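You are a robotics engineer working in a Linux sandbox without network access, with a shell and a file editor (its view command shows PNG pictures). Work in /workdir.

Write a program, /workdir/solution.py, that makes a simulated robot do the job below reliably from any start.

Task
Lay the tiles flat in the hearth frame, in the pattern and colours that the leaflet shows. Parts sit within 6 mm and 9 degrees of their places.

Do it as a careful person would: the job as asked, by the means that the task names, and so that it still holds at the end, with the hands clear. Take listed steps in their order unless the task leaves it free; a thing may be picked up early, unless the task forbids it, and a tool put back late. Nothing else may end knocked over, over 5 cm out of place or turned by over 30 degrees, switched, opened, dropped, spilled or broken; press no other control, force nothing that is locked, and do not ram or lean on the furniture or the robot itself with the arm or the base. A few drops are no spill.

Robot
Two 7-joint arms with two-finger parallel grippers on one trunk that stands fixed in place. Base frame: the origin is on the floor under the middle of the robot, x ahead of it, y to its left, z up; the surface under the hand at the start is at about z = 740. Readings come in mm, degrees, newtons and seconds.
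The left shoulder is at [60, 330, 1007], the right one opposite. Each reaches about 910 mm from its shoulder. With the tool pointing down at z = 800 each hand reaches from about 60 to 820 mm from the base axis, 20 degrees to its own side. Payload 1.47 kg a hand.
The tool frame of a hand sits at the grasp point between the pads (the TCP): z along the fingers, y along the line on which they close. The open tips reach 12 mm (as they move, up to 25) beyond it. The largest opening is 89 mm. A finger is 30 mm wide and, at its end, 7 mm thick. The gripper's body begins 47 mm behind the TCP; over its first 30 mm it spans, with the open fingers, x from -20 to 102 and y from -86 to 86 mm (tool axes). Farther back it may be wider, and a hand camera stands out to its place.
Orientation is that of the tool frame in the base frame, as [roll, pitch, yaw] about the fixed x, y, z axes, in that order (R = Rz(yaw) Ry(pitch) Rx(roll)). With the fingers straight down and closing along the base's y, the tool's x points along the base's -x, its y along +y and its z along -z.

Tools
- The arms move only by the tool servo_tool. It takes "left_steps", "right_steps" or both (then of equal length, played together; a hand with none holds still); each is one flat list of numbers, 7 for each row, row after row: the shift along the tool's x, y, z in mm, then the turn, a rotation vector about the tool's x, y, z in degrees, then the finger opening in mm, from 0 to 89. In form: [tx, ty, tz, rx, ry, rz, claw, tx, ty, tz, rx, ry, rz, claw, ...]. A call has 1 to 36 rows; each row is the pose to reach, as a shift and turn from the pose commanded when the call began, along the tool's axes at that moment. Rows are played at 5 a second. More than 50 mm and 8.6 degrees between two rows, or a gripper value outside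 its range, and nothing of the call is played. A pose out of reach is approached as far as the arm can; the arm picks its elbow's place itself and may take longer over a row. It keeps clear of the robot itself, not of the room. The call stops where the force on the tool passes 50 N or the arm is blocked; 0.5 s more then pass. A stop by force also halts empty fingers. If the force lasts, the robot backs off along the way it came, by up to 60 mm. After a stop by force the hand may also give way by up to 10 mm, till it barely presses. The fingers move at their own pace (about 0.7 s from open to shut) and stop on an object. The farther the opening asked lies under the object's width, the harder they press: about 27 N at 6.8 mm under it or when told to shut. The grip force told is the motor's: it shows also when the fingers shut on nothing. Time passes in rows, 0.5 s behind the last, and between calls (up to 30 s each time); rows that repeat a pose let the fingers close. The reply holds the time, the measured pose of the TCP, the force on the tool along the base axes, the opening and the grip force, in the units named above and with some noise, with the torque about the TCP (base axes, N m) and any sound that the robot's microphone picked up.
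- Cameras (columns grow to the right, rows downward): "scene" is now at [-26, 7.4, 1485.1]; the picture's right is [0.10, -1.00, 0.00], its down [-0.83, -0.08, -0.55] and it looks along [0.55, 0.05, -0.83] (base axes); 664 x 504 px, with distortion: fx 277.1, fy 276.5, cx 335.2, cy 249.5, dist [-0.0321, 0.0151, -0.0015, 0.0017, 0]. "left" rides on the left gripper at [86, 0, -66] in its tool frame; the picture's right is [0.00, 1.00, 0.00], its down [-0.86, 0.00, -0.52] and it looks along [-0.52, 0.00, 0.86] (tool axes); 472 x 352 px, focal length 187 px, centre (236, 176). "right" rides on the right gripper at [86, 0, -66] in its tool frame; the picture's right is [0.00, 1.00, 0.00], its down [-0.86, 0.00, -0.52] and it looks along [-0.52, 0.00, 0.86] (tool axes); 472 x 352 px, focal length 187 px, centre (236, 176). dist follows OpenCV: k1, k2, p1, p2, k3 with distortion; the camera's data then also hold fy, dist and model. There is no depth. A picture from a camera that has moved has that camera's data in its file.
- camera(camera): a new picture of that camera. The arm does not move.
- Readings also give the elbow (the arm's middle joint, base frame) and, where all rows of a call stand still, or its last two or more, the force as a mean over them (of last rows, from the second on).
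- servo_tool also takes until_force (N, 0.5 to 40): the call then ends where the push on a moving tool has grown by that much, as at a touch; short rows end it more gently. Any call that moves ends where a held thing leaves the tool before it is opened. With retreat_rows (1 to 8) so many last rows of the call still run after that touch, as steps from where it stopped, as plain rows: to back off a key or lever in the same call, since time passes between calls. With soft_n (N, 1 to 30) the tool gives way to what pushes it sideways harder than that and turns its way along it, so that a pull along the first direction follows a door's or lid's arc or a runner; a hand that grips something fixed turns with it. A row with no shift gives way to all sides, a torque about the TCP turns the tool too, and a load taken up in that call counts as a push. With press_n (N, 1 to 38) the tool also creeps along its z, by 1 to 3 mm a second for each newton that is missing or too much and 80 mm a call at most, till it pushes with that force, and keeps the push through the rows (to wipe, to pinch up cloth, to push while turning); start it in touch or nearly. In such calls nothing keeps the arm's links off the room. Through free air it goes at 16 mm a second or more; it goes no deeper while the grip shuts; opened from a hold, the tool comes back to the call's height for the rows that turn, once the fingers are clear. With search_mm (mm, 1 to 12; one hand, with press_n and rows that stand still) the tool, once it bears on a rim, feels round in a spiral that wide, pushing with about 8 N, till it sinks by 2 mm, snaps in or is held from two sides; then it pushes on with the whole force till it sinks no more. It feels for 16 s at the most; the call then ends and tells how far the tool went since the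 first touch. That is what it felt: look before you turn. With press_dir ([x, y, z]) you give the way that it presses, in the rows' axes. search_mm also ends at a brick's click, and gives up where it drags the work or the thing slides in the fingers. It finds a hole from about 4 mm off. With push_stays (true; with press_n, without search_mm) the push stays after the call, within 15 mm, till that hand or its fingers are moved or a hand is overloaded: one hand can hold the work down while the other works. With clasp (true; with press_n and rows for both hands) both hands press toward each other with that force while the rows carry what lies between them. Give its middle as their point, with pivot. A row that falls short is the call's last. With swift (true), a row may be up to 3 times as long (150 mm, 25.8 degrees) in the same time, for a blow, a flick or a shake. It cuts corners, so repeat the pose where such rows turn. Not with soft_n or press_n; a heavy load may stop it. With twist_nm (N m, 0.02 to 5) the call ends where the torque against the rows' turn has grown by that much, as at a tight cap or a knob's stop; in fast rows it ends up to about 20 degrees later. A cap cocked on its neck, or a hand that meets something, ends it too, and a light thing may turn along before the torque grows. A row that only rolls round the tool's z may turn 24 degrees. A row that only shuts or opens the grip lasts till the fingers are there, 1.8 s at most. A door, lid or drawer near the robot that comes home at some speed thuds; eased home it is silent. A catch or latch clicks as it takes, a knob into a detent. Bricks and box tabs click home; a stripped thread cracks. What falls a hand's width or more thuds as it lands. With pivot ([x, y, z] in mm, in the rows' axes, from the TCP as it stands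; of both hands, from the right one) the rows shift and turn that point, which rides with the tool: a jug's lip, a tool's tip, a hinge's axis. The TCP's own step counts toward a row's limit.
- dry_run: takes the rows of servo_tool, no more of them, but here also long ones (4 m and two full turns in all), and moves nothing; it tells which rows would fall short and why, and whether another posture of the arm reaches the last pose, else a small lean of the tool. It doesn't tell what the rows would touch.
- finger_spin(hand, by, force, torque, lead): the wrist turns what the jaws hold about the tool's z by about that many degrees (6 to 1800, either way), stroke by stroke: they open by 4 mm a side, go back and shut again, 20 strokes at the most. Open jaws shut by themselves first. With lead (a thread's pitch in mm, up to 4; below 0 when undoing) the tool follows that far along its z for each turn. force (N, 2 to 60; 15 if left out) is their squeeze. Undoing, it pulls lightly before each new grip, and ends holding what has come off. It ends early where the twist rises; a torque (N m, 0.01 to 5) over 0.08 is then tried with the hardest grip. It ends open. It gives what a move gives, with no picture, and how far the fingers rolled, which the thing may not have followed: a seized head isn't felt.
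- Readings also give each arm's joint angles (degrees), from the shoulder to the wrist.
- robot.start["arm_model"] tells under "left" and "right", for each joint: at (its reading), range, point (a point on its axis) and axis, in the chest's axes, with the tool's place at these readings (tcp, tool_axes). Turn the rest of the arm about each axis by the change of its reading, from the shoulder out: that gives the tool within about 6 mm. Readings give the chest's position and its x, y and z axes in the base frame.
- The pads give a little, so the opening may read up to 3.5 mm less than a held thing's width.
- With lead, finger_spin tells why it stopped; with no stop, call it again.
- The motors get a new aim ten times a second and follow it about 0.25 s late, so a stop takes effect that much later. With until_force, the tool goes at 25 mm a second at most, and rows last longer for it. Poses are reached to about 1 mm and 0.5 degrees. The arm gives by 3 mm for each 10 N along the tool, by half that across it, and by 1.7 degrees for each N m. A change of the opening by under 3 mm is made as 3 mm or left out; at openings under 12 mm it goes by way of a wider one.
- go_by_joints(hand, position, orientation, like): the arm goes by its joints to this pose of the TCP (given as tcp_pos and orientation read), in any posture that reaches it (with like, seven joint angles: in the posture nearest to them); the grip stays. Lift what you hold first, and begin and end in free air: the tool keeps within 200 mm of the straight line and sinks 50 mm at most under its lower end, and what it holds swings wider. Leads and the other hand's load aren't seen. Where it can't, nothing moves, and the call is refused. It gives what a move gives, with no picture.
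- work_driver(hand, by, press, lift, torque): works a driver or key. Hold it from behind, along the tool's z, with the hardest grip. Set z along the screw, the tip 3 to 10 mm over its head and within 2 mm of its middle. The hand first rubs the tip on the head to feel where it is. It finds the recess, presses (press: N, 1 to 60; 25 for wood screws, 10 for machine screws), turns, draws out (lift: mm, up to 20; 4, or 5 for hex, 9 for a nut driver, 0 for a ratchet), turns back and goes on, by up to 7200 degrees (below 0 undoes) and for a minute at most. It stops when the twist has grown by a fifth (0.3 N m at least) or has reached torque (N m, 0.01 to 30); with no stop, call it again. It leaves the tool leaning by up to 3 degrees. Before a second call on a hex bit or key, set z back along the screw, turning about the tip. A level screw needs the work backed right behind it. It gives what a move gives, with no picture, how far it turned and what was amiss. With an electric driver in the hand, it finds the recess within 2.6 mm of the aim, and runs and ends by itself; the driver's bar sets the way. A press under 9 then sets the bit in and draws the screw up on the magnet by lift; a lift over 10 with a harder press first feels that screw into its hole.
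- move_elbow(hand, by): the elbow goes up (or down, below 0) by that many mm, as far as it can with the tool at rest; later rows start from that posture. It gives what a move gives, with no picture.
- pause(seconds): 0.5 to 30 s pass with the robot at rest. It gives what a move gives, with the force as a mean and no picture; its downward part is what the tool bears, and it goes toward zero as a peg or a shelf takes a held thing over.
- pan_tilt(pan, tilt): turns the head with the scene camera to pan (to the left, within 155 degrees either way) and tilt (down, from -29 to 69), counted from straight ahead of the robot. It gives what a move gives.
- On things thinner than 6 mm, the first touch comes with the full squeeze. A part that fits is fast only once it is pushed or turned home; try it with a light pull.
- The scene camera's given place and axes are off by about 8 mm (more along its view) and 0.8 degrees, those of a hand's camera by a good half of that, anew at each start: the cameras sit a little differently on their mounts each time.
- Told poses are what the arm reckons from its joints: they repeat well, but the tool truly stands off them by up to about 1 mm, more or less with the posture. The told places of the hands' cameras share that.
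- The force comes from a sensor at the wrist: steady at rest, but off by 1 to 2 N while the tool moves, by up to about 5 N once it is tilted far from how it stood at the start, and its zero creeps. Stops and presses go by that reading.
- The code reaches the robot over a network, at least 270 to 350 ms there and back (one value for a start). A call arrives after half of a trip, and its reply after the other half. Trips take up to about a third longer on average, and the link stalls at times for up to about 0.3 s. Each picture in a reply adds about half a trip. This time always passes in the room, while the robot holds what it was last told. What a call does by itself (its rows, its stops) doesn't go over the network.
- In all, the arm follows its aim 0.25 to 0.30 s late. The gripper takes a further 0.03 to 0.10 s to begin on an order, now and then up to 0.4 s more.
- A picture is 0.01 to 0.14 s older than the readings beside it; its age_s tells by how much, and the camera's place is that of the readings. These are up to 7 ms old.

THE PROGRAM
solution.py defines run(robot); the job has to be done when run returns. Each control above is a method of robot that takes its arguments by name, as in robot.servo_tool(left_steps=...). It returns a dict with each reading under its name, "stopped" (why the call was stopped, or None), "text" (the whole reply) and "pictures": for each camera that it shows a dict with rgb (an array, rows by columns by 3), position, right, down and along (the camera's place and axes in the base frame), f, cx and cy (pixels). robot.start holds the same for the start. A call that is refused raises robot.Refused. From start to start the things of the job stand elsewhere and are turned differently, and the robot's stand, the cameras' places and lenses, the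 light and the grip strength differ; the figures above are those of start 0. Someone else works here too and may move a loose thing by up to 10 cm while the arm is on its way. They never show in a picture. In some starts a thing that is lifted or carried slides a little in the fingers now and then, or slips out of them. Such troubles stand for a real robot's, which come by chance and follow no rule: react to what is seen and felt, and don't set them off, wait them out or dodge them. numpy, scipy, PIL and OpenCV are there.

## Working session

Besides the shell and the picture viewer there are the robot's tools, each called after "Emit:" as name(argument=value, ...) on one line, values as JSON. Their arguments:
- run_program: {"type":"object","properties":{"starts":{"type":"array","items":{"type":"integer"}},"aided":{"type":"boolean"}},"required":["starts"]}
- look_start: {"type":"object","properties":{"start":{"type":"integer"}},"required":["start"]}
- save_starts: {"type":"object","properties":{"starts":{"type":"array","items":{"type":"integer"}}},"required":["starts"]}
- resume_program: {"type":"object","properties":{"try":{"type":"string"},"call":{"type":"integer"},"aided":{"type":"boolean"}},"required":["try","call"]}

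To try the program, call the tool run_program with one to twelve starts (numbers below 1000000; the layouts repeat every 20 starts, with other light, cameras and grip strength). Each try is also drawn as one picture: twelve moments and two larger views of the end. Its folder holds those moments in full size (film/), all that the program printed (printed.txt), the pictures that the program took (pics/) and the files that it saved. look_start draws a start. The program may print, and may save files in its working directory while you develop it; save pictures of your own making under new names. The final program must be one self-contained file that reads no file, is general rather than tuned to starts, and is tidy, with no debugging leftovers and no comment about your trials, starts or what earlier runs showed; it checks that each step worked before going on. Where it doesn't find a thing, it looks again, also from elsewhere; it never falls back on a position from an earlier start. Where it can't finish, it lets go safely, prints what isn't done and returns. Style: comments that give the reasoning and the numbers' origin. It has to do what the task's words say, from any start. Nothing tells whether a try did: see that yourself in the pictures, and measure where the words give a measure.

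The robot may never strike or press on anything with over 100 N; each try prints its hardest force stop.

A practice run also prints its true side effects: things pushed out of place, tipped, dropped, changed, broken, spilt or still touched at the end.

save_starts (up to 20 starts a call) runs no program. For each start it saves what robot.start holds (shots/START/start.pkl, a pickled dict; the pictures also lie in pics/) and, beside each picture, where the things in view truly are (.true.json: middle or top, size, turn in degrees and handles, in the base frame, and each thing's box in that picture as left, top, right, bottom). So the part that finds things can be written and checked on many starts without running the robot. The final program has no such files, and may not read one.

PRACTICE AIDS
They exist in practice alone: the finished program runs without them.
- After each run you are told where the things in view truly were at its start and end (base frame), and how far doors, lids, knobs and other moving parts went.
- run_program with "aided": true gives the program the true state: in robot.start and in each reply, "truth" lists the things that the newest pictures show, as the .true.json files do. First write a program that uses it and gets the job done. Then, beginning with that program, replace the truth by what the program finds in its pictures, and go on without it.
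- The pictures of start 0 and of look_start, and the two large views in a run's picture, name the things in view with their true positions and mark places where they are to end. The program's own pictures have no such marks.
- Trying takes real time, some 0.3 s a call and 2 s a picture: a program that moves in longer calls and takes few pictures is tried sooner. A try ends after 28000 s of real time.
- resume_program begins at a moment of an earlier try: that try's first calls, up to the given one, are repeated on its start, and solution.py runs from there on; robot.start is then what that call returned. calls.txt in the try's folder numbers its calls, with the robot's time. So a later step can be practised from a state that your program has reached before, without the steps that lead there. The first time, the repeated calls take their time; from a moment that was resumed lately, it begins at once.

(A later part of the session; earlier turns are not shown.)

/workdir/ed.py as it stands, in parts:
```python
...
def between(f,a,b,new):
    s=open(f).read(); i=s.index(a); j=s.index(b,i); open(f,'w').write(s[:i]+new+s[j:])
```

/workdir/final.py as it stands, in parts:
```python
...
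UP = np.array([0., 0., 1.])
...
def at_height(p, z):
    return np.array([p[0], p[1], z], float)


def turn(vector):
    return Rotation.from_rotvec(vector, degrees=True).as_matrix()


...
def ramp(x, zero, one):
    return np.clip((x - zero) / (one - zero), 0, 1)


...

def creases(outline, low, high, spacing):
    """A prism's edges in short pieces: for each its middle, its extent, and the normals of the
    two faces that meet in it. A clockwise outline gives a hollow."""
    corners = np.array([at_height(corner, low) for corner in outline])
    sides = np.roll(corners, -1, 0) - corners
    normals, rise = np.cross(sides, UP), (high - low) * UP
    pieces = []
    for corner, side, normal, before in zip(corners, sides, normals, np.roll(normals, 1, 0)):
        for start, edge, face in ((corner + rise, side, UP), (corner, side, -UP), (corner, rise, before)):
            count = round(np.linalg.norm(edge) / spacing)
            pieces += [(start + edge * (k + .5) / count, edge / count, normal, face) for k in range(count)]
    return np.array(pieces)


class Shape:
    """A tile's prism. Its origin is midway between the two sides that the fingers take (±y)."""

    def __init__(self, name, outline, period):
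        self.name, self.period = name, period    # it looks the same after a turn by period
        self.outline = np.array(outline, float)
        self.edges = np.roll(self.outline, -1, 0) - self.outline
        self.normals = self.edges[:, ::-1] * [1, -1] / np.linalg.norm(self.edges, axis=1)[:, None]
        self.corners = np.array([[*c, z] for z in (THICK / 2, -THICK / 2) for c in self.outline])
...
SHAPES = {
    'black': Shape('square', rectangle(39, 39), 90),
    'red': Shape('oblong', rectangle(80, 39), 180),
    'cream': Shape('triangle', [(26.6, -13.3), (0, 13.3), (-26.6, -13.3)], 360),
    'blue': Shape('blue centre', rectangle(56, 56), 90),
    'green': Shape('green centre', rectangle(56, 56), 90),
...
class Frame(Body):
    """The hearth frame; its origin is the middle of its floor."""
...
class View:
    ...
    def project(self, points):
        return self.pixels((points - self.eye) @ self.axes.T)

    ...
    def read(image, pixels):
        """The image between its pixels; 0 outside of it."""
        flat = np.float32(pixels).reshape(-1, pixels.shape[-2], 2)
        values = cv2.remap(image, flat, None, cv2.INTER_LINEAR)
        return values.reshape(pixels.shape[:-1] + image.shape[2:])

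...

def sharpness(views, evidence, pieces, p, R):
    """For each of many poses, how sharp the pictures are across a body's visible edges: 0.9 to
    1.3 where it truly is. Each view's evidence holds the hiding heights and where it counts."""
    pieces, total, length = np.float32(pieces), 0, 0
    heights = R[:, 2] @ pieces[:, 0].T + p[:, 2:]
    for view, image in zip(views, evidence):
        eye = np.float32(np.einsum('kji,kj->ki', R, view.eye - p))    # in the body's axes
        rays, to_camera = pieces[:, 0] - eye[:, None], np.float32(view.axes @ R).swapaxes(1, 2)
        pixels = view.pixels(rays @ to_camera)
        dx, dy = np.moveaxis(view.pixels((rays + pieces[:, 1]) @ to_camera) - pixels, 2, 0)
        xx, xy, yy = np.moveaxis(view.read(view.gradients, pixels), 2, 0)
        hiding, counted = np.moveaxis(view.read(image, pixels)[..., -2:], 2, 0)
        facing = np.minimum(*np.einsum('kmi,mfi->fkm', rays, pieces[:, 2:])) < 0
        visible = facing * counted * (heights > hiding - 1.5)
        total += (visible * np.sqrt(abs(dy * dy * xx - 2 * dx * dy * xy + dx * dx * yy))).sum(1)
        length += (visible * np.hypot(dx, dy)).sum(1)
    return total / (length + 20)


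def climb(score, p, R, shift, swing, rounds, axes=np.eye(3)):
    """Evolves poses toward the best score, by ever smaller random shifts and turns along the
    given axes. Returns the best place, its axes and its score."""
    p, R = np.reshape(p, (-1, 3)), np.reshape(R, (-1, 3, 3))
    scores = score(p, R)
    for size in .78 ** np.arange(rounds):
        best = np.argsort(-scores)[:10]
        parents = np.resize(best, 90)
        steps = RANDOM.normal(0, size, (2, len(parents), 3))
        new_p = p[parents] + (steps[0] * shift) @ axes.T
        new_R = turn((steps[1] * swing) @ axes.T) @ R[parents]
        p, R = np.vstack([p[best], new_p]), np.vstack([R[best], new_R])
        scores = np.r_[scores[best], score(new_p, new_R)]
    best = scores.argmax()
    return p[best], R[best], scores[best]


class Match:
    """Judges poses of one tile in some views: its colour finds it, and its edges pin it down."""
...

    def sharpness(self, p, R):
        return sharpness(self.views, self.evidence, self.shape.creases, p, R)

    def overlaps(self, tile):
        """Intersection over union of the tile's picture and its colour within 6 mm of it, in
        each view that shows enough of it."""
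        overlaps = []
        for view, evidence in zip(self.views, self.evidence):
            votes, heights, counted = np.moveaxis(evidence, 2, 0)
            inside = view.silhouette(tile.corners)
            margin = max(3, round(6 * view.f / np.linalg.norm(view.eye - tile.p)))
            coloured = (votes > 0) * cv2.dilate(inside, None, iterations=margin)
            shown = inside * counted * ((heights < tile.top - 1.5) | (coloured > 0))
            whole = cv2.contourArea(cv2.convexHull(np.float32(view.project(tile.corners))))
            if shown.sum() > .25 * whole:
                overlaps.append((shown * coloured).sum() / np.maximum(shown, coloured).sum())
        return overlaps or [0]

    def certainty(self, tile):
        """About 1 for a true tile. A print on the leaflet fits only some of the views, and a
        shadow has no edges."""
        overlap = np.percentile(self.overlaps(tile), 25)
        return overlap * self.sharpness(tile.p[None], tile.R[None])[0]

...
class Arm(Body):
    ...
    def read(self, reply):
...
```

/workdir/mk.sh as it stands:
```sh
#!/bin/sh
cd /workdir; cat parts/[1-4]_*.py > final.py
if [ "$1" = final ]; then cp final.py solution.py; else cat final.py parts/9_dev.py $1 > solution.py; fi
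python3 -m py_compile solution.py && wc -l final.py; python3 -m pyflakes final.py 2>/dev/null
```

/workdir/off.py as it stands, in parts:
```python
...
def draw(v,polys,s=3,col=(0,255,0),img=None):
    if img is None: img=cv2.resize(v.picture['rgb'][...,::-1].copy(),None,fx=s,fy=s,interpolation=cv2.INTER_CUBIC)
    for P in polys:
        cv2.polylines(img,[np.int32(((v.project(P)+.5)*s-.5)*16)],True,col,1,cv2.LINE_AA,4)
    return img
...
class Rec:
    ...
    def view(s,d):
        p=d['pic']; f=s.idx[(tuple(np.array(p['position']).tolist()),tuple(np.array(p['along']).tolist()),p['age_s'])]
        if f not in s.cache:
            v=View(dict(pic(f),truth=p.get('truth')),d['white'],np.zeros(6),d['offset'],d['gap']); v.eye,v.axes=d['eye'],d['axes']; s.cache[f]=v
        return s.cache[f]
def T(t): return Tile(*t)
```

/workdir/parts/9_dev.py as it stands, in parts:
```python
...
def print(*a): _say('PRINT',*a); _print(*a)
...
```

```bash
cd /workdir && sed -n 381,800p parts/4_job.py
```

```text
    def check_hold(self, view):
        """Measures how the tile sits in the fingers, which let it slide across their closing line."""
        arm, tile = self.arm, self.carried()
        match = Match(tile.colour, [view], self.frame, self.others(tile))
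        fine = match.scorers(tile.p)[1]

        def likely(p, R):    # sinking looks much like sliding, but has far less room
            pitch = np.degrees(R[:, :, 2] @ arm.R[:, 0] - tile.R[:, 2] @ arm.R[:, 0])
            return fine(p, R) - ((p - tile.p) @ arm.R) ** 2 @ [0, .015, .015] - .0005 * pitch ** 2

        slides = np.arange(-20, 20, .5)[:, None] * arm.R[:, 0]
        p, R, _ = climb(likely, tile.p + slides, np.tile(tile.R, (len(slides), 1, 1)),
                        [1.5, 1, 1], [0, 4, 0], 11, arm.R)
        seen = Tile(tile.colour, p, R)
        if match.certainty(seen) < LIKELY or np.linalg.norm(seen.tilt) > 7:
            raise Mishap(f'the {tile.shape.name} sits askew in the fingers')
        return arm.to_local(p)

    def lay(self, tile, grasp, slot, yaw):
        """Takes the held tile to its slot, lowers it and lets go."""
        arm, others = self.arm, self.others(tile)
        height, before = self.carry_height(tile), self.frame
        # The pads have squared the tile and centred it between them.
        self.hold = Body(self.hold.p * [1, 0, 1], tool_axes(grasp.yaw).T @ tile.R)
        held, dodge, way = self.hold.p, np.zeros(3), self.way_in(slot, others)

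        def tcp(place, z):
            return at_height(place + dodge - tool_axes(yaw) @ held, z)

        arm.travel(tcp(self.frame.to_base(way[0]), height), yaw, height=height, step=30, hold=2)
        for _ in range(4):
            # Tile and frame are measured in one picture, so the arm's own error drops out.
            view = arm.snap()
            held = self.check_hold(view)
            self.track_frame([view], 8)
            yaw, before = yaw + self.frame.yaw - before.yaw, self.frame
            entry, end = self.frame.to_base(way)

            # It is let go just over the floor, or higher where a finger would meet a neighbour.
            around = Body(at_height(end, 0), tool_axes(yaw)).to_local(self.ground(end, others))
            across = abs(around[:, 1]) - grasp.width / 2
            under = (abs(around[:, 0]) < 20) & (across > -2) & (across < 17)
            low = max(FLOOR + THICK / 2 + self.hold.p[2] + .8,
                      -around[under, 2].min() + 1.2 + tip(grasp.width))

            arm.settle(tcp(entry, height - 5), yaw)
            # Coming down on the rim or on a neighbour ends 5 mm too high or more.
            if not arm.feel(tcp(entry, low)) or arm.p[2] < low + 2.5:
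                break
            arm.move(at_height(arm.p, height), hold=2)
            dodge = 2 * heading(RANDOM.uniform(0, 360))
        else:
            raise Mishap(f'the {tile.shape.name} does not go into its place')
        arm.move(tcp(end, max(low, arm.p[2])), yaw, LEVEL, step=2, hold=2)
        self.carried()
        self.let_go(grasp.width + 8)
        tile.p, tile.R, tile.flat = end, turn((self.frame.yaw + slot.yaw) * UP), True

    def let_go(self, opening):
        arm = self.arm
        arm.holding = None
        arm.set_fingers(opening)
        arm.move(arm.p - 30 * arm.R[:, 2])

    def set_aside(self):
        """Puts the held tile down on an open part of the board, so that it ends flat."""
        arm, tile = self.arm, self.carried()
        spot, height = self.free_spot(tile, arm), self.carry_height(tile)
        # The hand turns its camera toward the board's inside, and tilts to level the tile.
        yaw = min(range(0, 360, 15), key=lambda yaw: self.awkwardness(arm, spot + 30 * UP, yaw)
                  + .1 * abs(arm.twist(spot, yaw) - arm.twist(arm.p, arm.roll)))
        tilt = LEVEL if tile.on_edge else turn((yaw - arm.roll) * UP) @ (arm.tilt - tile.tilt)
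        tilt = tilt * min(1, 15 / max(np.linalg.norm(tilt), 1))
        R = tool_axes(yaw, tilt)
        hanging = self.hold.to_base(tile.shape.corners) @ R.T
        p = at_height(spot - R @ self.hold.p, BOARD + max(-hanging[:, 2].min(), tip(arm.gap)))
        arm.travel(p + 12 * UP, yaw, tilt, height=max(height, p[2] + 40), step=25, hold=2)
        arm.feel(p - 15 * UP)
        self.carried()
        if tile.on_edge:    # one finger sweeps through its top, across its faces, to tip it over
            arm.holding = None
            arm.set_fingers(89)
            arm.move(at_height(arm.p, tile.top - 7 + tip(89)))
            way = tile.R[:, 2] * np.sign(tile.R[:, 2] @ arm.R[:, 1])
            arm.move(arm.p + 62 * heading(bearing(way)), step=6, until_force=10)
            self.stale = True
        self.let_go(arm.gap + 16)
        tile.p, tile.R, tile.flat = at_height(tile.p, BOARD + THICK / 2), turn(tile.yaw * UP), True

    def drag(self, tile, goal, swing=0):
        """Slides a tile that can't be gripped, with the finger tips pressed on its top. They
        hold on it only a little better than it does on the floor, so it takes a firm press."""
        arm, triangle = self.arm, tile.shape.period == 360
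        # Two tips apart can turn a tile too, but a triangle has room for the shut ones only.
        gap, spot = (0, tile.to_base([0, -5, 0])) if triangle else (16, tile.p)
        spot = at_height(spot, tile.top + tip(gap))
        yaw = min((tile.yaw, tile.yaw + 180), key=lambda yaw: self.awkwardness(arm, spot, yaw))
        tilt = arm.lean_for(spot)
        arm.travel(spot + 6 * UP, yaw, tilt, height=0, gap=gap, hold=3)
        tile.checked = False
        if not arm.feel(spot - 16 * UP, force=2):
            raise Mishap(f'the {tile.shape.name} is not where it was')
        way = at_height(goal - tile.p, 0)
        way *= 1 + 1 / max(np.linalg.norm(way), 2)    # the arm gives by about 1 mm
        press = 8 if triangle else 15
        arm.move(arm.p, hold=3, press_n=press)
        arm.move(arm.p + way, yaw + swing, step=2, hold=2, press_n=press)
        arm.move(arm.p + 30 * UP)
        tile.p = tile.p + way / 2

    def handle(self, tile, slots):
        """Lays a tile in one of the slots, or brings it a step nearer to that."""
        plans = self.plans(tile, slots, self.arms)
        if plans:
            arm, yaw = self.use(plans[0][1].arm), plans[0][1].yaw
        else:
            arm = self.use(min(self.arms, key=lambda arm: apart(arm.shoulder, tile.p)))
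            yaw = min(range(0, 360, 30), key=lambda yaw: self.awkwardness(arm, tile.p, yaw))
        self.inspect(tile, yaw)
        if tile in self.seats().values():
            return
        slots = [slot for slot in slots if self.way_in(slot, self.others(tile)) is not None]
        plans = self.plans(tile, slots, [arm])
        if not plans:
            shifts = lattice(*[np.arange(-15, 16, 3)] * 2).reshape(-1, 3)
            room = self.clearance(tile, shifts, self.others(tile)) - .1 * np.linalg.norm(shifts, axis=1)
            self.drag(tile, tile.p + shifts[(room + RANDOM.uniform(0, 1, len(room))).argmax()])
            self.setbacks += 1
            return
        _, grasp, slot, yaw = min(plans, key=lambda plan: plan[0] + .3 * abs(wrap(plan[1].yaw - yaw)))
        if self.take(tile, grasp) and slot:
            self.lay(tile, grasp, slot, yaw)
            self.inspect(tile, yaw)
            if tile in self.seats().values():
                self.setbacks = 0
        else:
            self.set_aside()

    def review(self, tiles):
        """Measures the frame and these tiles in it from close by, from four sides."""
        arm = self.use(min(self.arms, key=lambda arm: apart(arm.shoulder, self.frame.p)))
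        views = [arm.look(at_height(self.frame.to_base([x * 45, y * 45, 0]), 925), -90 * arm.sign, lean=22)
                 for x, y in ((1, 1), (-1, 1), (-1, -1), (1, -1))]
        self.track_frame(views, 15)
        for tile in tiles:
            self.update(tile, *self.measure(tile, views, 6))

    def faults(self):
        """The slots whose tile is missing or is not safely within 6 mm and 9 degrees."""
        seats = self.seats()
        return [slot for slot in self.slots if slot not in seats
                or np.any(np.greater(self.frame.error(seats[slot], slot.place, slot.yaw), (4.5, 6.5)))]

    def next_step(self):
        """Does the most urgent thing. Returns False when nothing is left to do."""
        seats = self.seats()
        unlaid = [slot for slot in self.slots if slot not in seats]
        due = [slot for slot in unlaid if slot.colour == unlaid[0].colour]

        strays = [tile for tile in self.tiles if tile not in seats.values() and self.on_frame(tile)]
        if strays:
            tile = max(strays, key=lambda tile: tile.top)
            self.handle(tile, [slot for slot in due if slot.colour == tile.colour])
            return True

        unchecked = [tile for tile in seats.values() if not tile.checked]
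        if unchecked:
            self.review(unchecked)
            return True

        faults = self.faults()
        for slot, tile in seats.items():    # a tile off its aim would crowd the next ones
            off, askew = self.frame.error(tile, slot.aim, slot.yaw)
            crowding = unlaid and (off > 2.2 or askew > 3.5) and self.nudges.get(slot, 0) < 2
            if crowding or slot in faults and self.nudges.get(slot, 0) < 5:
                self.nudges[slot] = self.nudges.get(slot, 0) + 1
                self.use(max(self.arms, key=lambda arm: min(arm.spare_reach(tile.p), 20) + (arm is self.arm)))
                self.drag(tile, self.frame.to_base(slot.aim),
                          wrap(self.frame.yaw + slot.yaw - tile.yaw, tile.shape.period))
                self.inspect(tile, self.arm.roll)
                return True

        if not due:
            return False
        loose = [tile for tile in self.tiles if tile.colour == due[0].colour and tile not in seats.values()]
        if not loose:
            raise Mishap(f'no loose {SHAPES[due[0].colour].name} is in sight')
        due = [slot for slot in due if self.way_in(slot, self.tiles) is not None]
        if not due:
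            self.nudges.clear()
            raise Mishap('the laid tiles leave no room for the next')

        def rank(tile):    # those that can reach the fewest slots first, before these are gone
            plans = self.plans(tile, due, self.arms)
            choice = len({plan[2] for plan in plans if plan[2]})
            return (plans[0][0] if plans else 2000) + 80 * (choice or len(due))

        self.handle(min(loose, key=rank), due)
        return True

    def recover(self):
        """Frees the hand, setting down what it holds, and lifts it clear."""
        arm = self.arm
        if arm.holding:
            try:
                self.set_aside()
            except Mishap as mishap:
                print(f'Setback: {mishap}.')
        if arm.holding:
            arm.feel(at_height(arm.p, TABLE + 15))
        arm.holding = None
        arm.set_fingers(arm.gap + 10)
        arm.move(arm.in_reach(at_height(arm.p, max(arm.p[2], TRAVEL)), arm.tilt))
        if self.setbacks > 1:
            arm.park()

    def work(self):
        # 13 tiles take 13 steps; the rest is for slips and for tiles that are moved.
        confirmed = False
        for _ in range(120):
            try:
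                if self.stale:
                    self.survey()
                if self.next_step():
                    confirmed = False
                elif confirmed:
                    return
                else:
                    self.review(list(self.seats().values()))
                    confirmed = True
            except Mishap as mishap:
                print(f'Setback: {mishap}.')
                self.stale, confirmed = True, False
                self.setbacks += 1
                if self.setbacks > 12:
                    return
                with suppress(Mishap):
                    self.recover()


def run(robot):
    job = Job(robot)
    try:
        job.get_ready()
        job.work()
    except (Mishap, robot.Refused) as trouble:
        print(f'Stopping: {trouble}.')
    if job.arm:
        with suppress(Mishap, robot.Refused):
            job.recover()
        with suppress(Mishap, robot.Refused):
            job.arm.park()
    faults = [SHAPES[slot.colour].name for slot in job.faults()]
    if not job.slots:
        print('Not done: no tile is laid.')
    elif faults:
        print(f'Not done: missing or out of place: {", ".join(faults)}.')
    else:
        print('All 13 tiles lie in their places.')
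```

```bash
cd /workdir && cat off.py lab.py ed.py tr.sh e1.py h1.py he1.py vw.py
```

```text
import json,glob,os,pickle,numpy as np,cv2
from PIL import Image
from final import *
def pic(f):
    j=json.load(open(f[:-4]+'.json')); j={k:(np.array(v) if isinstance(v,list) else v) for k,v in j.items()}
    j['rgb']=np.array(Image.open(f).convert('RGB')); j['file']=f; return j
def pics(run,cam='*'):
    return [f for f in sorted(glob.glob(f'/workdir/runs/{run}/pics/*_{cam}.png')) if not os.path.basename(f).startswith('000')]
def draw(v,polys,s=3,col=(0,255,0),img=None):
    if img is None: img=cv2.resize(v.picture['rgb'][...,::-1].copy(),None,fx=s,fy=s,interpolation=cv2.INTER_CUBIC)
    for P in polys:
        cv2.polylines(img,[np.int32(((v.project(P)+.5)*s-.5)*16)],True,col,1,cv2.LINE_AA,4)
    return img
def tiledraw(v,t,s=3,col=(0,255,0),img=None):
    c=t.corners;n=len(c)//2
    return draw(v,[c[:n],c[n:]]+[c[[i,i+n]] for i in range(n)],s,col,img)
class Rec:
    def __init__(s,run):
        s.rec=pickle.load(open(f'/workdir/runs/{run}/rec.pkl','rb')); s.idx={}
        for f in pics(run):
            j=json.load(open(f[:-4]+'.json')); s.idx[(tuple(j['position']),tuple(j['along']),j['age_s'])]=f
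        s.cache={}
    def view(s,d):
        p=d['pic']; f=s.idx[(tuple(np.array(p['position']).tolist()),tuple(np.array(p['along']).tolist()),p['age_s'])]
        if f not in s.cache:
            v=View(dict(pic(f),truth=p.get('truth')),d['white'],np.zeros(6),d['offset'],d['gap']); v.eye,v.axes=d['eye'],d['axes']; s.cache[f]=v
        return s.cache[f]
def T(t): return Tile(*t)
from off import *
import sys
CO={'square tile':'black','oblong tile':'red','triangle tile':'cream','centre tile':'blue','spare tile':'green'}
def truetiles(truth):
    out=[]
    for u in truth or []:
        if u['name'] in CO:
            c=CO[u['name']]; y=u['yaw']-(45 if c=='cream' else 0)
            t=Tile(c,np.array(u['centre'])+[0,0,.5]+(13.3*heading(u['yaw']+45) if c=='cream' else 0),turn(y*UP),u['tilt']<2); out.append(t)
    return out
def trueframe(truth):
    for u in truth or []:
        if 'frame' in u['name']: return Frame(u['centre'],wrap(u['yaw'],90))
def allviews(R):
    seen={}
    for r in R.rec:
        for d in r['views']:
            k=d['pic']['n']
            if k not in seen: seen[k]=1; yield r,d
def samples(run,every=3):
    R=Rec(run); S={}
    for i,(r,d) in enumerate(allviews(R)):
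        if i%every: continue
        R.cache={}; v=R.view(d); tt=truetiles(v.picture['truth']); fr=trueframe(v.picture['truth'])
        if fr is None: continue
        level=v.rgb.mean(2)+4; a=(v.rgb[...,0]-v.rgb[...,1])/level; b=(v.rgb[...,1]-v.rgb[...,2])/level
        wood=v.colours['wood']; br=np.log(level/np.median(level[wood*v.usable>.8].tolist() or level))
        F=np.dstack([a,b,br,level]); sil={t:v.silhouette(t.corners) for t in tt}; tot=sum(sil.values())
        def add(name,m,er=2):
            m=(cv2.erode(np.uint8(m),None,iterations=er)>0)&(v.usable>0); x=F[m]
            if len(x): S.setdefault(name,[]).append(x[RANDOM.integers(0,len(x),min(len(x)//8+1,300))])
        for t in tt:
            if not t.flat: continue
            n=len(t.shape.outline); top=v.silhouette(t.corners[:n]); alone=tot==1
            add(t.colour+' top'+(' in' if fr.ring(t.p)<83 else ''),top*alone); add(t.colour+' side',(sil[t]-top==1)*alone,2)
        add('floor',v.silhouette(fr.to_base(np.c_[rectangle(160,160),[0]*4]))*v.silhouette(fr.to_base(np.c_[rectangle(160,160),[6]*4]))*(tot==0),3)
        add('rail',(sum(v.silhouette(x) for x in fr.rails())>0)*(tot==0))
    return {k:np.vstack(x) for k,x in S.items()}
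if __name__=='__main__':
    out={r:samples(r) for r in sys.argv[1:]}; pickle.dump(out,open('v/samples.pkl','wb'))
g='parts/1_geometry.py'; v='parts/2_vision.py'; a='parts/3_arm.py'; j='parts/4_job.py'; d='parts/9_dev.py'
def sub(f,a,b,cnt=1):
    s=open(f).read(); assert s.count(a)>=1,(f,a[:60]); assert cnt!=1 or s.count(a)==1,(f,a[:60],s.count(a)); open(f,'w').write(s.replace(a,b))
def between(f,a,b,new):
    s=open(f).read(); i=s.index(a); j=s.index(b,i); open(f,'w').write(s[:i]+new+s[j:])
#!/bin/sh
# tr.sh run from to : compact trace
awk -v a=$2 -v b=$3 '{n=substr($1,2)+0} n>=a && n<=b' runs/$1/trace.txt | sed -e 's/ t[0-9]*\]/]/; s/  */ /g; s/\[ /[/g; s/ \]/]/g; s/ [0-9.]*s$//; s/truetilt /tt/; s/ tilt 0 flat/ F/' | cut -c1-${4:-175}
from off import *
import sys
def grads(v):
    if not hasattr(v,'G'):
        log=np.log(v.rgb+15); gx,gy=cv2.Sobel(log,-1,1,0)/8,cv2.Sobel(log,-1,0,1)/8
        G=np.dstack([(gx*gx).mean(2),(gx*gy).mean(2),(gy*gy).mean(2)])
        m=cv2.GaussianBlur(np.sqrt(G[...,0]+G[...,2]),(0,0),2.5)+.012
        v.G=G/m[...,None]**2
    return v.G
def edgepts(sh,sp=3):
    P=[];D=[];N=[]
    n=len(sh.outline)
    for i in range(n):
        a,e,nr=np.r_[sh.outline[i],0],np.r_[sh.edges[i],0],np.r_[sh.normals[i],0]
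        for s,d,n1,n2 in ((a+UP*6.5,e,nr,UP),(a-UP*6.5,e,nr,-UP),(a-UP*6.5,UP*13,nr,np.r_[sh.normals[i-1],0])):
            c=round(np.linalg.norm(d)/sp)
            for k in range(c): P.append(s+d*(k+.5)/c);D.append(d/c);N.append([n1,n2])
    return np.array(P),np.array(D),np.array(N)
def edge_scorer(colour,views,frame,others):
    P,D,N=edgepts(SHAPES[colour]); ims=[np.dstack([grads(v),v.usable]) for v in views]; hs=[v.heights(frame,others) for v in views]
    def score(p,R):
        tot=0;wt=0
        for v,im,h in zip(views,ims,hs):
            W=P@R.swapaxes(1,2)+p[:,None]; px=v.project(W); t=v.project(W+D@R.swapaxes(1,2))-px
            eye=np.einsum('kji,kj->ki',R,v.eye-p)
            facing=(np.einsum('ki,mfi->kmf',eye,N)-(P[:,None]*N).sum(2))>0
            g=v.read(im,px); L=np.linalg.norm(t,axis=2)
            vis=facing.any(2)*(W[...,2]>v.read(h,px)-1.5)*g[...,3]
            m=np.sqrt(np.maximum(t[...,1]**2*g[...,0]-2*t[...,0]*t[...,1]*g[...,1]+t[...,0]**2*g[...,2],0))
            tot=tot+(m*vis).sum(1); wt=wt+(L*vis).sum(1)
        return tot/(wt+20)
    return score
NM={'black':'square','red':'oblong','cream':'triangle','blue':'centre','green':'spare'}
def err(t,views,fr=None):
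    Tt=[u for v in views[::-1] for u in (v.picture.get('truth') or []) if u['name']==NM[t.colour]+' tile']
    def c(u): return np.array(u['centre'])+[0,0,.5]+(13.3*heading(u['yaw']+45) if t.colour=='cream' else 0)
    u=min(Tt,key=lambda u:apart(c(u),t.p)); y=u['yaw']-(45 if t.colour=='cream' else 0)
    return (t.p-c(u)),wrap(t.yaw-y,t.shape.period),u['tilt']
if __name__=='__main__':
  np.set_printoptions(precision=1,suppress=True)
  R=Rec(sys.argv[1])
  for r in R.rec:
    if r['kind']!='locate' or (len(r['views'])==5 and r['n']>60): continue
    V=[R.view(d) for d in r['views']]; fr=Frame(*r['frame']); O=[T(t) for t in r['others']]; t=T(r['out'])
    cov=Match(t.colour,V,fr,O).scorer(t.p); ed=edge_scorer(t.colour,V,fr,O)
    sc=lambda p,R:cov(p,R)+.5*ed(p,R)
    z=(FLOOR if fr.ring(t.p)<INNER else BOARD)+6.5
    n=100;p=at_height(t.p,z)+RANDOM.uniform(-6,6,(n,3))*[1,1,0]; A=turn((t.yaw+RANDOM.normal(0,4,(n,1)))*UP)
    p,A,s=climb(sc,p,A,[1.5,1.5,0],[0,0,3],10); fl=Tile(t.colour,p,A)
    p2,A2,s2=climb(sc,np.vstack([p,t.p]),np.array([A,t.R]),[2,2,2],[5,5,5],14); f2=Tile(t.colour,p2,A2)
    e=err(fl,V)
    print(r['n'],len(V),t.colour,'old',err(t,V)[0],'new',e[0],f'{e[1]:.1f} cov {cov(p[None],A[None])[0]:.2f} edge {ed(p[None],A[None])[0]:.2f} | free +{s2-s:.2f} edge {ed(p2[None],A2[None])[0]:.2f} tilt {np.linalg.norm(f2.tilt):.0f} d',p2-p)
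from off import *
from lab import truetiles
import sys
R=Rec(sys.argv[1]); H=[r for r in R.rec if r['kind']=='hold' and r['tile'][0]==sys.argv[2]]; print([r['n'] for r in H])
ims=[]
for r in H[:12] if len(sys.argv)<4 else [r for r in H if str(r['n']) in sys.argv[3:]]:
    v=R.view(r['views'][0]); t=T(r['tile']); im=tiledraw(v,t,3,(0,255,255))
    u=[u for u in v.picture['truth'] if apart(u['centre'],t.p)<35 and u['centre'][2]>785]; tt=truetiles(u)
    print(r['n'],[(((x.p-t.p)@r['arm'][1]).round(1),round(wrap(x.yaw-t.yaw,t.shape.period)),y['tilt']) for x,y in zip(tt,u)])
    ims.append(np.uint8(255*(im[450:830,520:900]/255)**.7))
while len(ims)%4: ims.append(ims[0]*0)
cv2.imwrite('v/c.png',np.vstack([np.hstack(ims[i:i+4]) for i in range(0,len(ims),4)]))
from off import *
from lab import trueframe
import sys,final
R=Rec(sys.argv[1]); H=[r for r in R.rec if r['kind']=='hearth' and str(r['n']) in sys.argv[2:]]
ims=[]
for r in H:
    V=[R.view(d) for d in r['views']]; fr=Frame(*r['frame']); laid=[T(t) for t in r['laid']]; hid=[T(t) for t in r['hiding']]
    out=[fit_hearth(V,fr,laid,r['spread'],hid)[0] for _ in range(4)]; tf=trueframe(V[0].picture['truth'])
    print(r['n'],'prior',(fr.p-tf.p)[:2].round(1),[((o.p-tf.p)[:2].round(1).tolist(),round(o.yaw,1)) for o in out])
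    for v in V:
        f=out[0]; im=draw(v,[f.to_base(np.c_[rectangle(2*a,2*a),[z]*4]) for a,z in((83,6),(83,0),(98,6),(98,-13))],2)
        G=v.gradients; m=np.sqrt(G[...,0]+G[...,2]); g=cv2.cvtColor(cv2.resize(np.uint8(np.clip(m*120,0,255)),None,fx=2,fy=2),cv2.COLOR_GRAY2BGR)
        ims.append(np.hstack([np.uint8(255*(im/255)**.7),g])[:600])
cv2.imwrite('v/c.png',np.vstack(ims[:2]))
from off import *
import sys
# vw.py run n kind index [zoom] : crops around the located tile with likeness
R=Rec(sys.argv[1]); n=int(sys.argv[2]); k=int(sys.argv[3]); S=int(sys.argv[4]) if len(sys.argv)>4 else 3
r=[r for r in R.rec if r['n']==n and r['kind']=='locate'][k]
V=[R.view(d) for d in r['views']]; fr=Frame(*r['frame']); t=T(r['out']); cols=[]
for v in V:
    c=v.project(t.p[None])[0]
    if not(-20<c[0]<490 and -20<c[1]<320): continue
    im=tiledraw(v,t,S,(0,255,255)); im=draw(v,[fr.to_base(np.c_[rectangle(2*a,2*a),[z]*4]) for a,z in((83,6),(98,6))],S,img=im)
    raw=draw(v,[],S)
    lk=cv2.cvtColor(cv2.resize(np.uint8(255*v.likeness(t.colour,fr)*(.4+.6*v.usable)),None,fx=S,fy=S),cv2.COLOR_GRAY2BGR)
    H=180
    def crop(a): return cv2.getRectSubPix(a,(2*H,2*H),tuple(float(x) for x in c*S))
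    cols.append(np.vstack([crop(np.uint8(255*(raw/255)**.7)),crop(im),crop(lk)]))
cv2.imwrite('v/c.png',np.hstack(cols))
```

```bash
cd /workdir && python3 -c "
import json,glob
f=sorted(glob.glob('shots/0/pics/*scene*.true.json')+glob.glob('shots/0/*scene*.true.json'))
print(f)
j=json.load(open(f[0]))
L=j if isinstance(j,list) else j.get('things',j)
for u in L: print(u)
" | cut -c1-260; ls runs; cat c1.py | head -40
```

```text
['shots/0/pics/000_scene.true.json']
{'name': 'square tile', 'centre': [349.0, -93.0, 758.0], 'size': [39.0, 39.0, 13.0], 'yaw': -5.0, 'tilt': 0, 'foot_top_z': [752.0, 765.0], 'box': [372, 278, 387, 294]}
{'name': 'oblong tile', 'centre': [533.0, 209.0, 758.0], 'size': [80.0, 39.0, 13.0], 'yaw': -110.0, 'tilt': 0, 'foot_top_z': [752.0, 765.0], 'box': [275, 220, 302, 237]}
{'name': 'triangle tile', 'centre': [463.0, -164.0, 758.0], 'size': [38.0, 38.0, 13.0], 'yaw': -85.0, 'tilt': 0, 'foot_top_z': [752.0, 765.0], 'box': [395, 249, 409, 262]}
{'name': 'square tile', 'centre': [348.0, -240.0, 758.0], 'size': [39.0, 39.0, 13.0], 'yaw': 121.0, 'tilt': 0, 'foot_top_z': [752.0, 765.0], 'box': [420, 283, 440, 300]}
{'name': 'oblong tile', 'centre': [465.0, 175.0, 758.0], 'size': [80.0, 39.0, 13.0], 'yaw': -85.0, 'tilt': 0, 'foot_top_z': [752.0, 765.0], 'box': [282, 240, 308, 252]}
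{'name': 'triangle tile', 'centre': [463.0, -239.0, 758.0], 'size': [38.0, 38.0, 13.0], 'yaw': -92.0, 'tilt': 0, 'foot_top_z': [752.0, 765.0], 'box': [419, 251, 433, 264]}
{'name': 'square tile', 'centre': [535.0, -163.0, 758.0], 'size': [39.0, 39.0, 13.0], 'yaw': -85.0, 'tilt': 0, 'foot_top_z': [752.0, 765.0], 'box': [394, 231, 408, 243]}
{'name': 'oblong tile', 'centre': [618.0, 269.0, 756.0], 'size': [80.0, 39.0, 13.0], 'yaw': -80.0, 'tilt': 14, 'foot_top_z': [740.0, 773.0], 'box': [265, 201, 288, 216]}
{'name': 'triangle tile', 'centre': [639.0, -170.0, 758.0], 'size': [38.0, 38.0, 13.0], 'yaw': 171.0, 'tilt': 0, 'foot_top_z': [752.0, 765.0], 'box': [395, 210, 408, 219]}
{'name': 'square tile', 'centre': [350.0, -172.0, 758.0], 'size': [39.0, 39.0, 13.0], 'yaw': -129.0, 'tilt': 0, 'foot_top_z': [752.0, 765.0], 'box': [397, 279, 416, 297]}
{'name': 'oblong tile', 'centre': [652.0, 151.0, 758.0], 'size': [80.0, 39.0, 13.0], 'yaw': 61.0, 'tilt': 0, 'foot_top_z': [752.0, 765.0], 'box': [299, 195, 324, 212]}
{'name': 'triangle tile', 'centre': [608.0, -239.0, 758.0], 'size': [38.0, 38.0, 13.0], 'yaw': -94.0, 'tilt': 0, 'foot_top_z': [752.0, 765.0], 'box': [417, 215, 428, 228]}
{'name': 'centre tile', 'centre': [650.0, -60.0, 758.0], 'size': [56.0, 56.0, 13.0], 'yaw': -90.0, 'tilt': 0, 'foot_top_z': [752.0, 765.0], 'box': [362, 201, 378, 216]}
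{'name': 'hearth frame', 'centre': [490.0, -10.0, 761.0], 'size': [196.0, 196.0, 19.0], 'yaw': -90.0, 'tilt': 0, 'foot_top_z': [752.0, 771.0], 'box': [319, 216, 385, 274]}
{'name': 'folded orange t-shirt', 'centre': [551.0, -458.0, 769.0], 'size': [286.0, 372.0, 20.0], 'yaw': -89.0, 'tilt': 0, 'foot_top_z': [760.0, 779.0], 'box': [444, 199, 550, 291]}
{'name': 'tiling board', 'centre': [625.0, -10.0, 746.0], 'size': [540.0, 590.0, 12.0], 'yaw': -90.0, 'tilt': 0, 'foot_top_z': [740.0, 752.0], 'box': [260, 155, 443, 300]}
002_start4
003_start0
004_start0
005_start0
006_start0
006_start2
006_start20
006_start4
007_start0
007_start1
007_start2
008_start6
009_start6
010_start0
010_start6
011_start0
011_start12
011_start6
011_start7
from off import *
import time
for run,cam,fr,sets in (('010_start6','right',Frame((384,148),-1),[0,8,16,24]),('010_start0','right',Frame((487,-12),1),[0]),('010_start0','left',Frame((485,-11),1),[0])):
  F=pics(run,cam)
  for s in sets:
    v0=View(pic(F[s]),gap=89); w=floor_colour(v0,fr)
    V=[View(pic(f),w,gap=89) for f in F[s+1:s+8]]; t=time.time()
    m,f2,mis=fit_mount(V,fr)
    print(run,cam,f2.p.round(1),round(f2.yaw,2),m.round(2),np.concatenate(mis).std().round(2),[(int((abs(m)<1).sum()),len(m)) for m in mis],round(time.time()-t,1))
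```

View /workdir/start0/pics/000_scene.png

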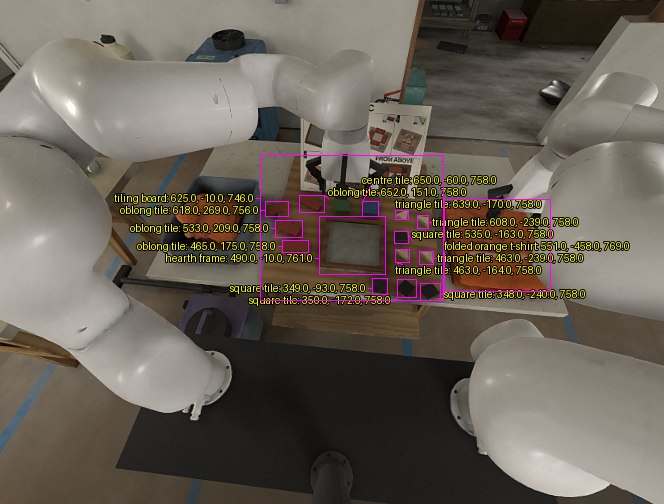

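```bash
cd /workdir && cat > z1.py <<'E'
from off import *
import sys
ims=[]
for run,col,k in (('011_start6','black',0),('011_start6','red',0),('011_start6','cream',0),('011_start12','black',1),('011_start0','red',0),('011_start7','black',0)):
    R=Rec(run); H=[r for r in R.rec if r['kind']=='hold' and r['tile'][0]==col]
    if len(H)<=k: print('none',run,col); continue
    r=H[k]; v=R.view(r['views'][0]); t=T(r['tile']); print(run,col,r['n'],v.gap)
    S=5
    im=draw(v,[],S)
    for c in v.project(t.corners): cv2.circle(im,tuple(np.int32((c+.5)*S-.5)),2,(0,255,255),-1)
    ims.append(np.uint8(255*(im[140*S:270*S,175*S:297*S]/255)**.6))
while len(ims)%3: ims.append(ims[0]*0)
cv2.imwrite('v/c.png',np.vstack([np.hstack(ims[i:i+3]) for i in range(0,len(ims),3)]))
E
python3 z1.py
```

```text
011_start6 black 67 38.8
none 011_start6 red
none 011_start6 cream
011_start12 black 88 38.7
011_start0 red 224 38.8
011_start7 black 65 39.3
```

View /workdir/v/c.png

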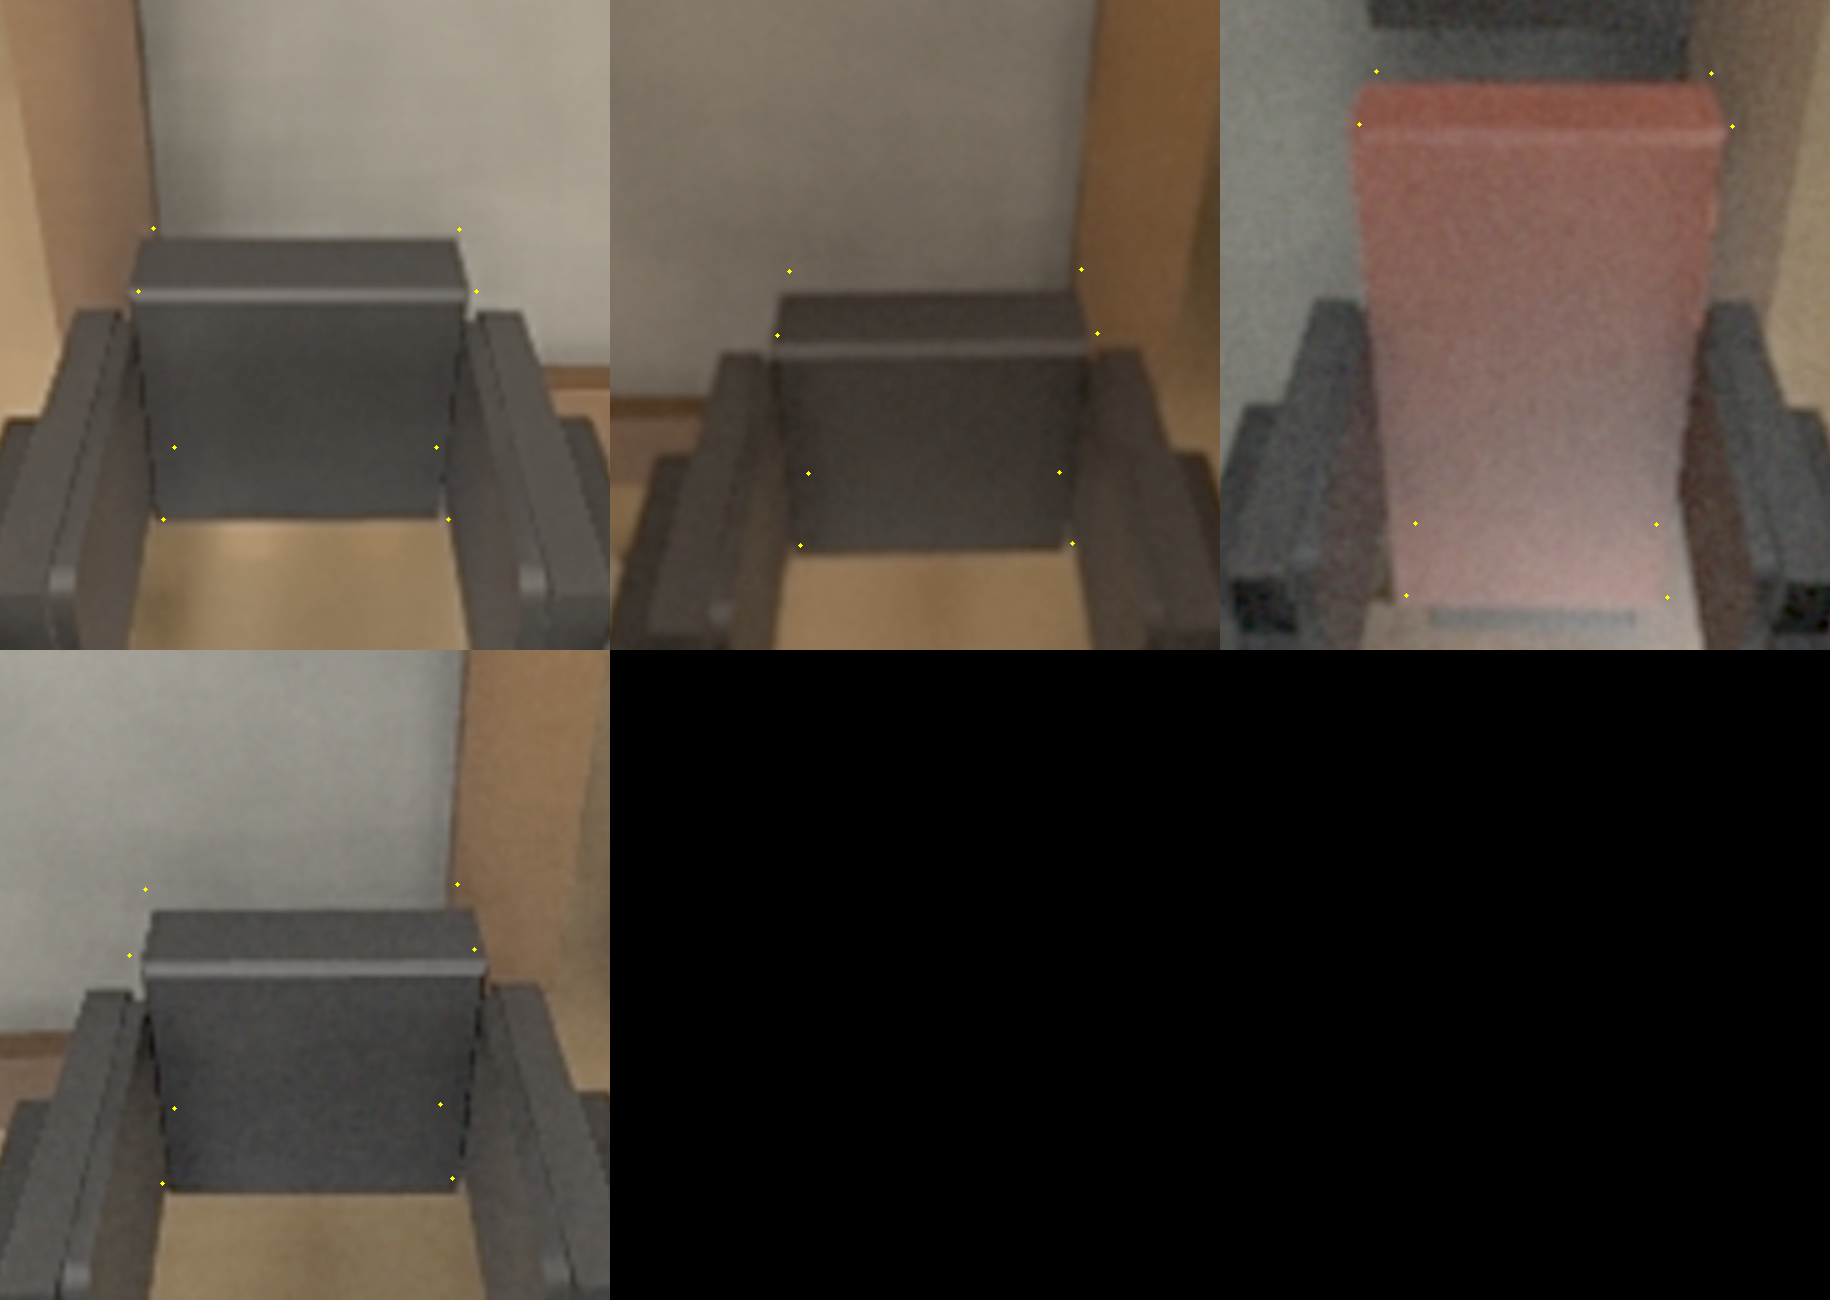

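```bash
cd /workdir && cp -r parts parts_v2 && cat > p1.py <<'E'
from ed import *
between(g,'def creases(','class Shape:','''def creases(outline, low, high, spacing):
    """A prism's edges in short pieces: for each its middle, its extent, and the normals of the
    two faces that meet in it, as long as the face is wide. A clockwise outline gives a hollow."""
    corners = np.array([at_height(corner, low) for corner in outline])
    sides = np.roll(corners, -1, 0) - corners
    rise = (high - low) * UP
    normals, lid = np.cross(sides / np.linalg.norm(sides, axis=1)[:, None], rise), 20 * UP
    pieces = []
    for corner, side, normal, before in zip(corners, sides, normals, np.roll(normals, 1, 0)):
        for start, edge, face in ((corner + rise, side, lid), (corner, side, -lid), (corner, rise, before)):
            count = round(np.linalg.norm(edge) / spacing)
            pieces += [(start + edge * (k + .5) / count, edge / count, normal, face) for k in range(count)]
    return np.array(pieces)


''')
between(v,'\n\ndef sharpness(views','def climb(','''
    def edges(self, pieces, p, R):
        """For each of many poses and each piece of a body's edges: its pixel, its length in the
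        picture if it shows, and that length times the picture's sharpness across it."""
        pieces = np.float32(pieces)
        eye = np.float32(np.einsum('kji,kj->ki', R, self.eye - p))    # in the body's axes
        rays, to_camera = pieces[:, 0] - eye[:, None], np.float32(self.axes @ R).swapaxes(1, 2)
        pixels = self.pixels(rays @ to_camera)
        dx, dy = np.moveaxis(self.pixels((rays + pieces[:, 1]) @ to_camera) - pixels, 2, 0)
        xx, xy, yy = np.moveaxis(self.read(self.gradients, pixels), 2, 0)
        # Beside a face that is only a few pixels wide, an inner edge blurs into the outline.
        widths = np.einsum('kmi,mfi->fkm', rays, -pieces[:, 2:]) * self.f / (rays ** 2).sum(2)
        narrow, wide = np.minimum(*widths), np.maximum(*widths)
        shown = np.where(narrow > 0, ramp(narrow, 3, 7), wide > 0)
        return (pixels, shown * np.hypot(dx, dy),
                shown * np.sqrt(abs(dy * dy * xx - 2 * dx * dy * xy + dx * dx * yy)))


''')
between(v,'    def sharpness(self, p, R):','    def overlaps(','''    def sharpness(self, p, R):
        """How sharp the pictures are across the tile's edges: 0.9 to 1.3 where it truly is."""
        total = length = 0
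        heights = R[:, 2] @ self.shape.creases[:, 0].T + p[:, 2:]
        for view, evidence in zip(self.views, self.evidence):
            pixels, lengths, sharp = view.edges(self.shape.creases, p, R)
            _, hiding, counted = np.moveaxis(view.read(evidence, pixels), 2, 0)
            visible = counted * (heights > hiding - 1.5)
            total, length = total + (visible * sharp).sum(1), length + (visible * lengths).sum(1)
        return total / (length + 20)

''')
E
python3 p1.py && ./mk.sh && cat > g1.py <<'E'
# fit effective tile sizes by edge sharpness
from off import *
import sys,copy,final
from scipy.optimize import minimize
np.set_printoptions(precision=2,suppress=True)
D={}
for run in ('010_start0','011_start0','011_start6','011_start7','011_start12'):
    R=Rec(run)
    for r in R.rec:
        if r['kind']=='locate' and len(r['views']) in(2,4) and r['out'][3]:
            if len(D.get((r['colour'],run),[]))>=6: continue
            V=[R.view(d) for d in r['views']]; fr=Frame(*r['frame']); m=Match(r['colour'],V,fr,[T(t) for t in r['others']]); t=T(r['out'])
            if m.certainty(t)>.7: D.setdefault((r['colour'],run),[]).append((m,t))
for (col,run),L in sorted(D.items()):
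    out=[]
    for m,t in L:
        sh=SHAPES[col]; m.shape=copy.copy(sh)
        def f(x):
            if col=='cream': o=sh.outline*(1+x[0]/13.3)*[1+x[1]/26.6,1]
            else: o=sh.outline+np.sign(sh.outline)*[x[0],x[1]]
            m.shape.creases=creases(o,-6.5-x[2],6.5+x[3],3.5)
            return -m.sharpness((t.p+[x[4],x[5],0])[None],(turn(x[6]*UP)@t.R)[None])[0]
        r=minimize(f,np.zeros(7),method='Nelder-Mead',options=dict(initial_simplex=np.vstack([np.zeros(7),-np.eye(7)*.8]),maxfev=500,xatol=.03,fatol=1e-4))
        out.append(np.r_[r.x[:4],-f(np.zeros(7)),-r.fun])
    print(col,run,len(L),np.median(out,0),np.std(out,0)[:4])
E
time python3 g1.py
```

```text
1438 final.py
python3.13: can't open file '/workdir/g1.py': [Errno 2] No such file or directory
real	0m0.020s
user	0m0.008s
sys	0m0.012s
```

```bash
cd /workdir && sed -i 's/; python3 -m pyflakes final.py 2>\/dev\/null//' mk.sh && cat > g1.py <<'E'
# fit effective tile sizes by edge sharpness
from off import *
import sys,copy,final
from scipy.optimize import minimize
np.set_printoptions(precision=2,suppress=True)
D={}
for run in ('010_start0','011_start0','011_start6','011_start7','011_start12'):
    R=Rec(run); D={}
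    for r in R.rec:
        if r['kind']=='locate' and len(r['views']) in(2,4) and r['out'][3]:
            if len(D.get((r['colour'],run),[]))>=6: continue
            V=[R.view(d) for d in r['views']]; fr=Frame(*r['frame']); m=Match(r['colour'],V,fr,[T(t) for t in r['others']]); t=T(r['out'])
            if m.certainty(t)>.7: D.setdefault((r['colour'],run),[]).append((m,t))
    for (col,run),L in sorted(D.items()):
      out=[]
      for m,t in L:
        sh=SHAPES[col]; m.shape=copy.copy(sh)
        def f(x):
            if col=='cream': o=sh.outline*(1+x[0]/13.3)*[1+x[1]/26.6,1]
            else: o=sh.outline+np.sign(sh.outline)*[x[0],x[1]]
            m.shape.creases=creases(o,-6.5-x[2],6.5+x[3],3.5)
            return -m.sharpness((t.p+[x[4],x[5],0])[None],(turn(x[6]*UP)@t.R)[None])[0]
        r=minimize(f,np.zeros(7),method='Nelder-Mead',options=dict(initial_simplex=np.vstack([np.zeros(7),-np.eye(7)*.8]),maxfev=500,xatol=.03,fatol=1e-4))
        out.append(np.r_[r.x[:4],-f(np.zeros(7)),-r.fun])
      print(col,run,len(L),np.median(out,0),np.std(out,0)[:4])
E
time python3 g1.py
```

```text
black 010_start0 6 [-0.19 -0.4  -4.07  0.45  1.07  1.22] [0.26 0.27 1.8  1.34]
black 011_start0 6 [-0.04 -0.04 -2.76  0.65  1.1   1.19] [0.1  0.32 1.37 1.25]
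cream 011_start0 6 [ 0.61 -0.59 -2.94  1.78  1.18  1.53] [0.24 0.16 1.02 0.39]
red 011_start0 6 [ 0.11  0.06 -0.92  0.9   1.22  1.27] [0.15 0.16 0.59 0.77]
black 011_start6 6 [ 0.13  0.06 -4.47  0.57  1.23  1.4 ] [0.18 0.25 0.32 0.81]
black 011_start7 6 [ 0.06  0.05 -3.5   0.07  1.32  1.43] [0.13 0.1  0.61 0.64]
black 011_start12 6 [-0.03 -0.23 -2.33  0.74  1.18  1.29] [0.21 0.32 1.32 1.45]
red 011_start12 6 [-0.02  0.08 -0.51  1.47  1.21  1.35] [0.44 0.29 2.1  1.47]
real	0m21.413s
user	0m20.038s
sys	0m1.305s
```

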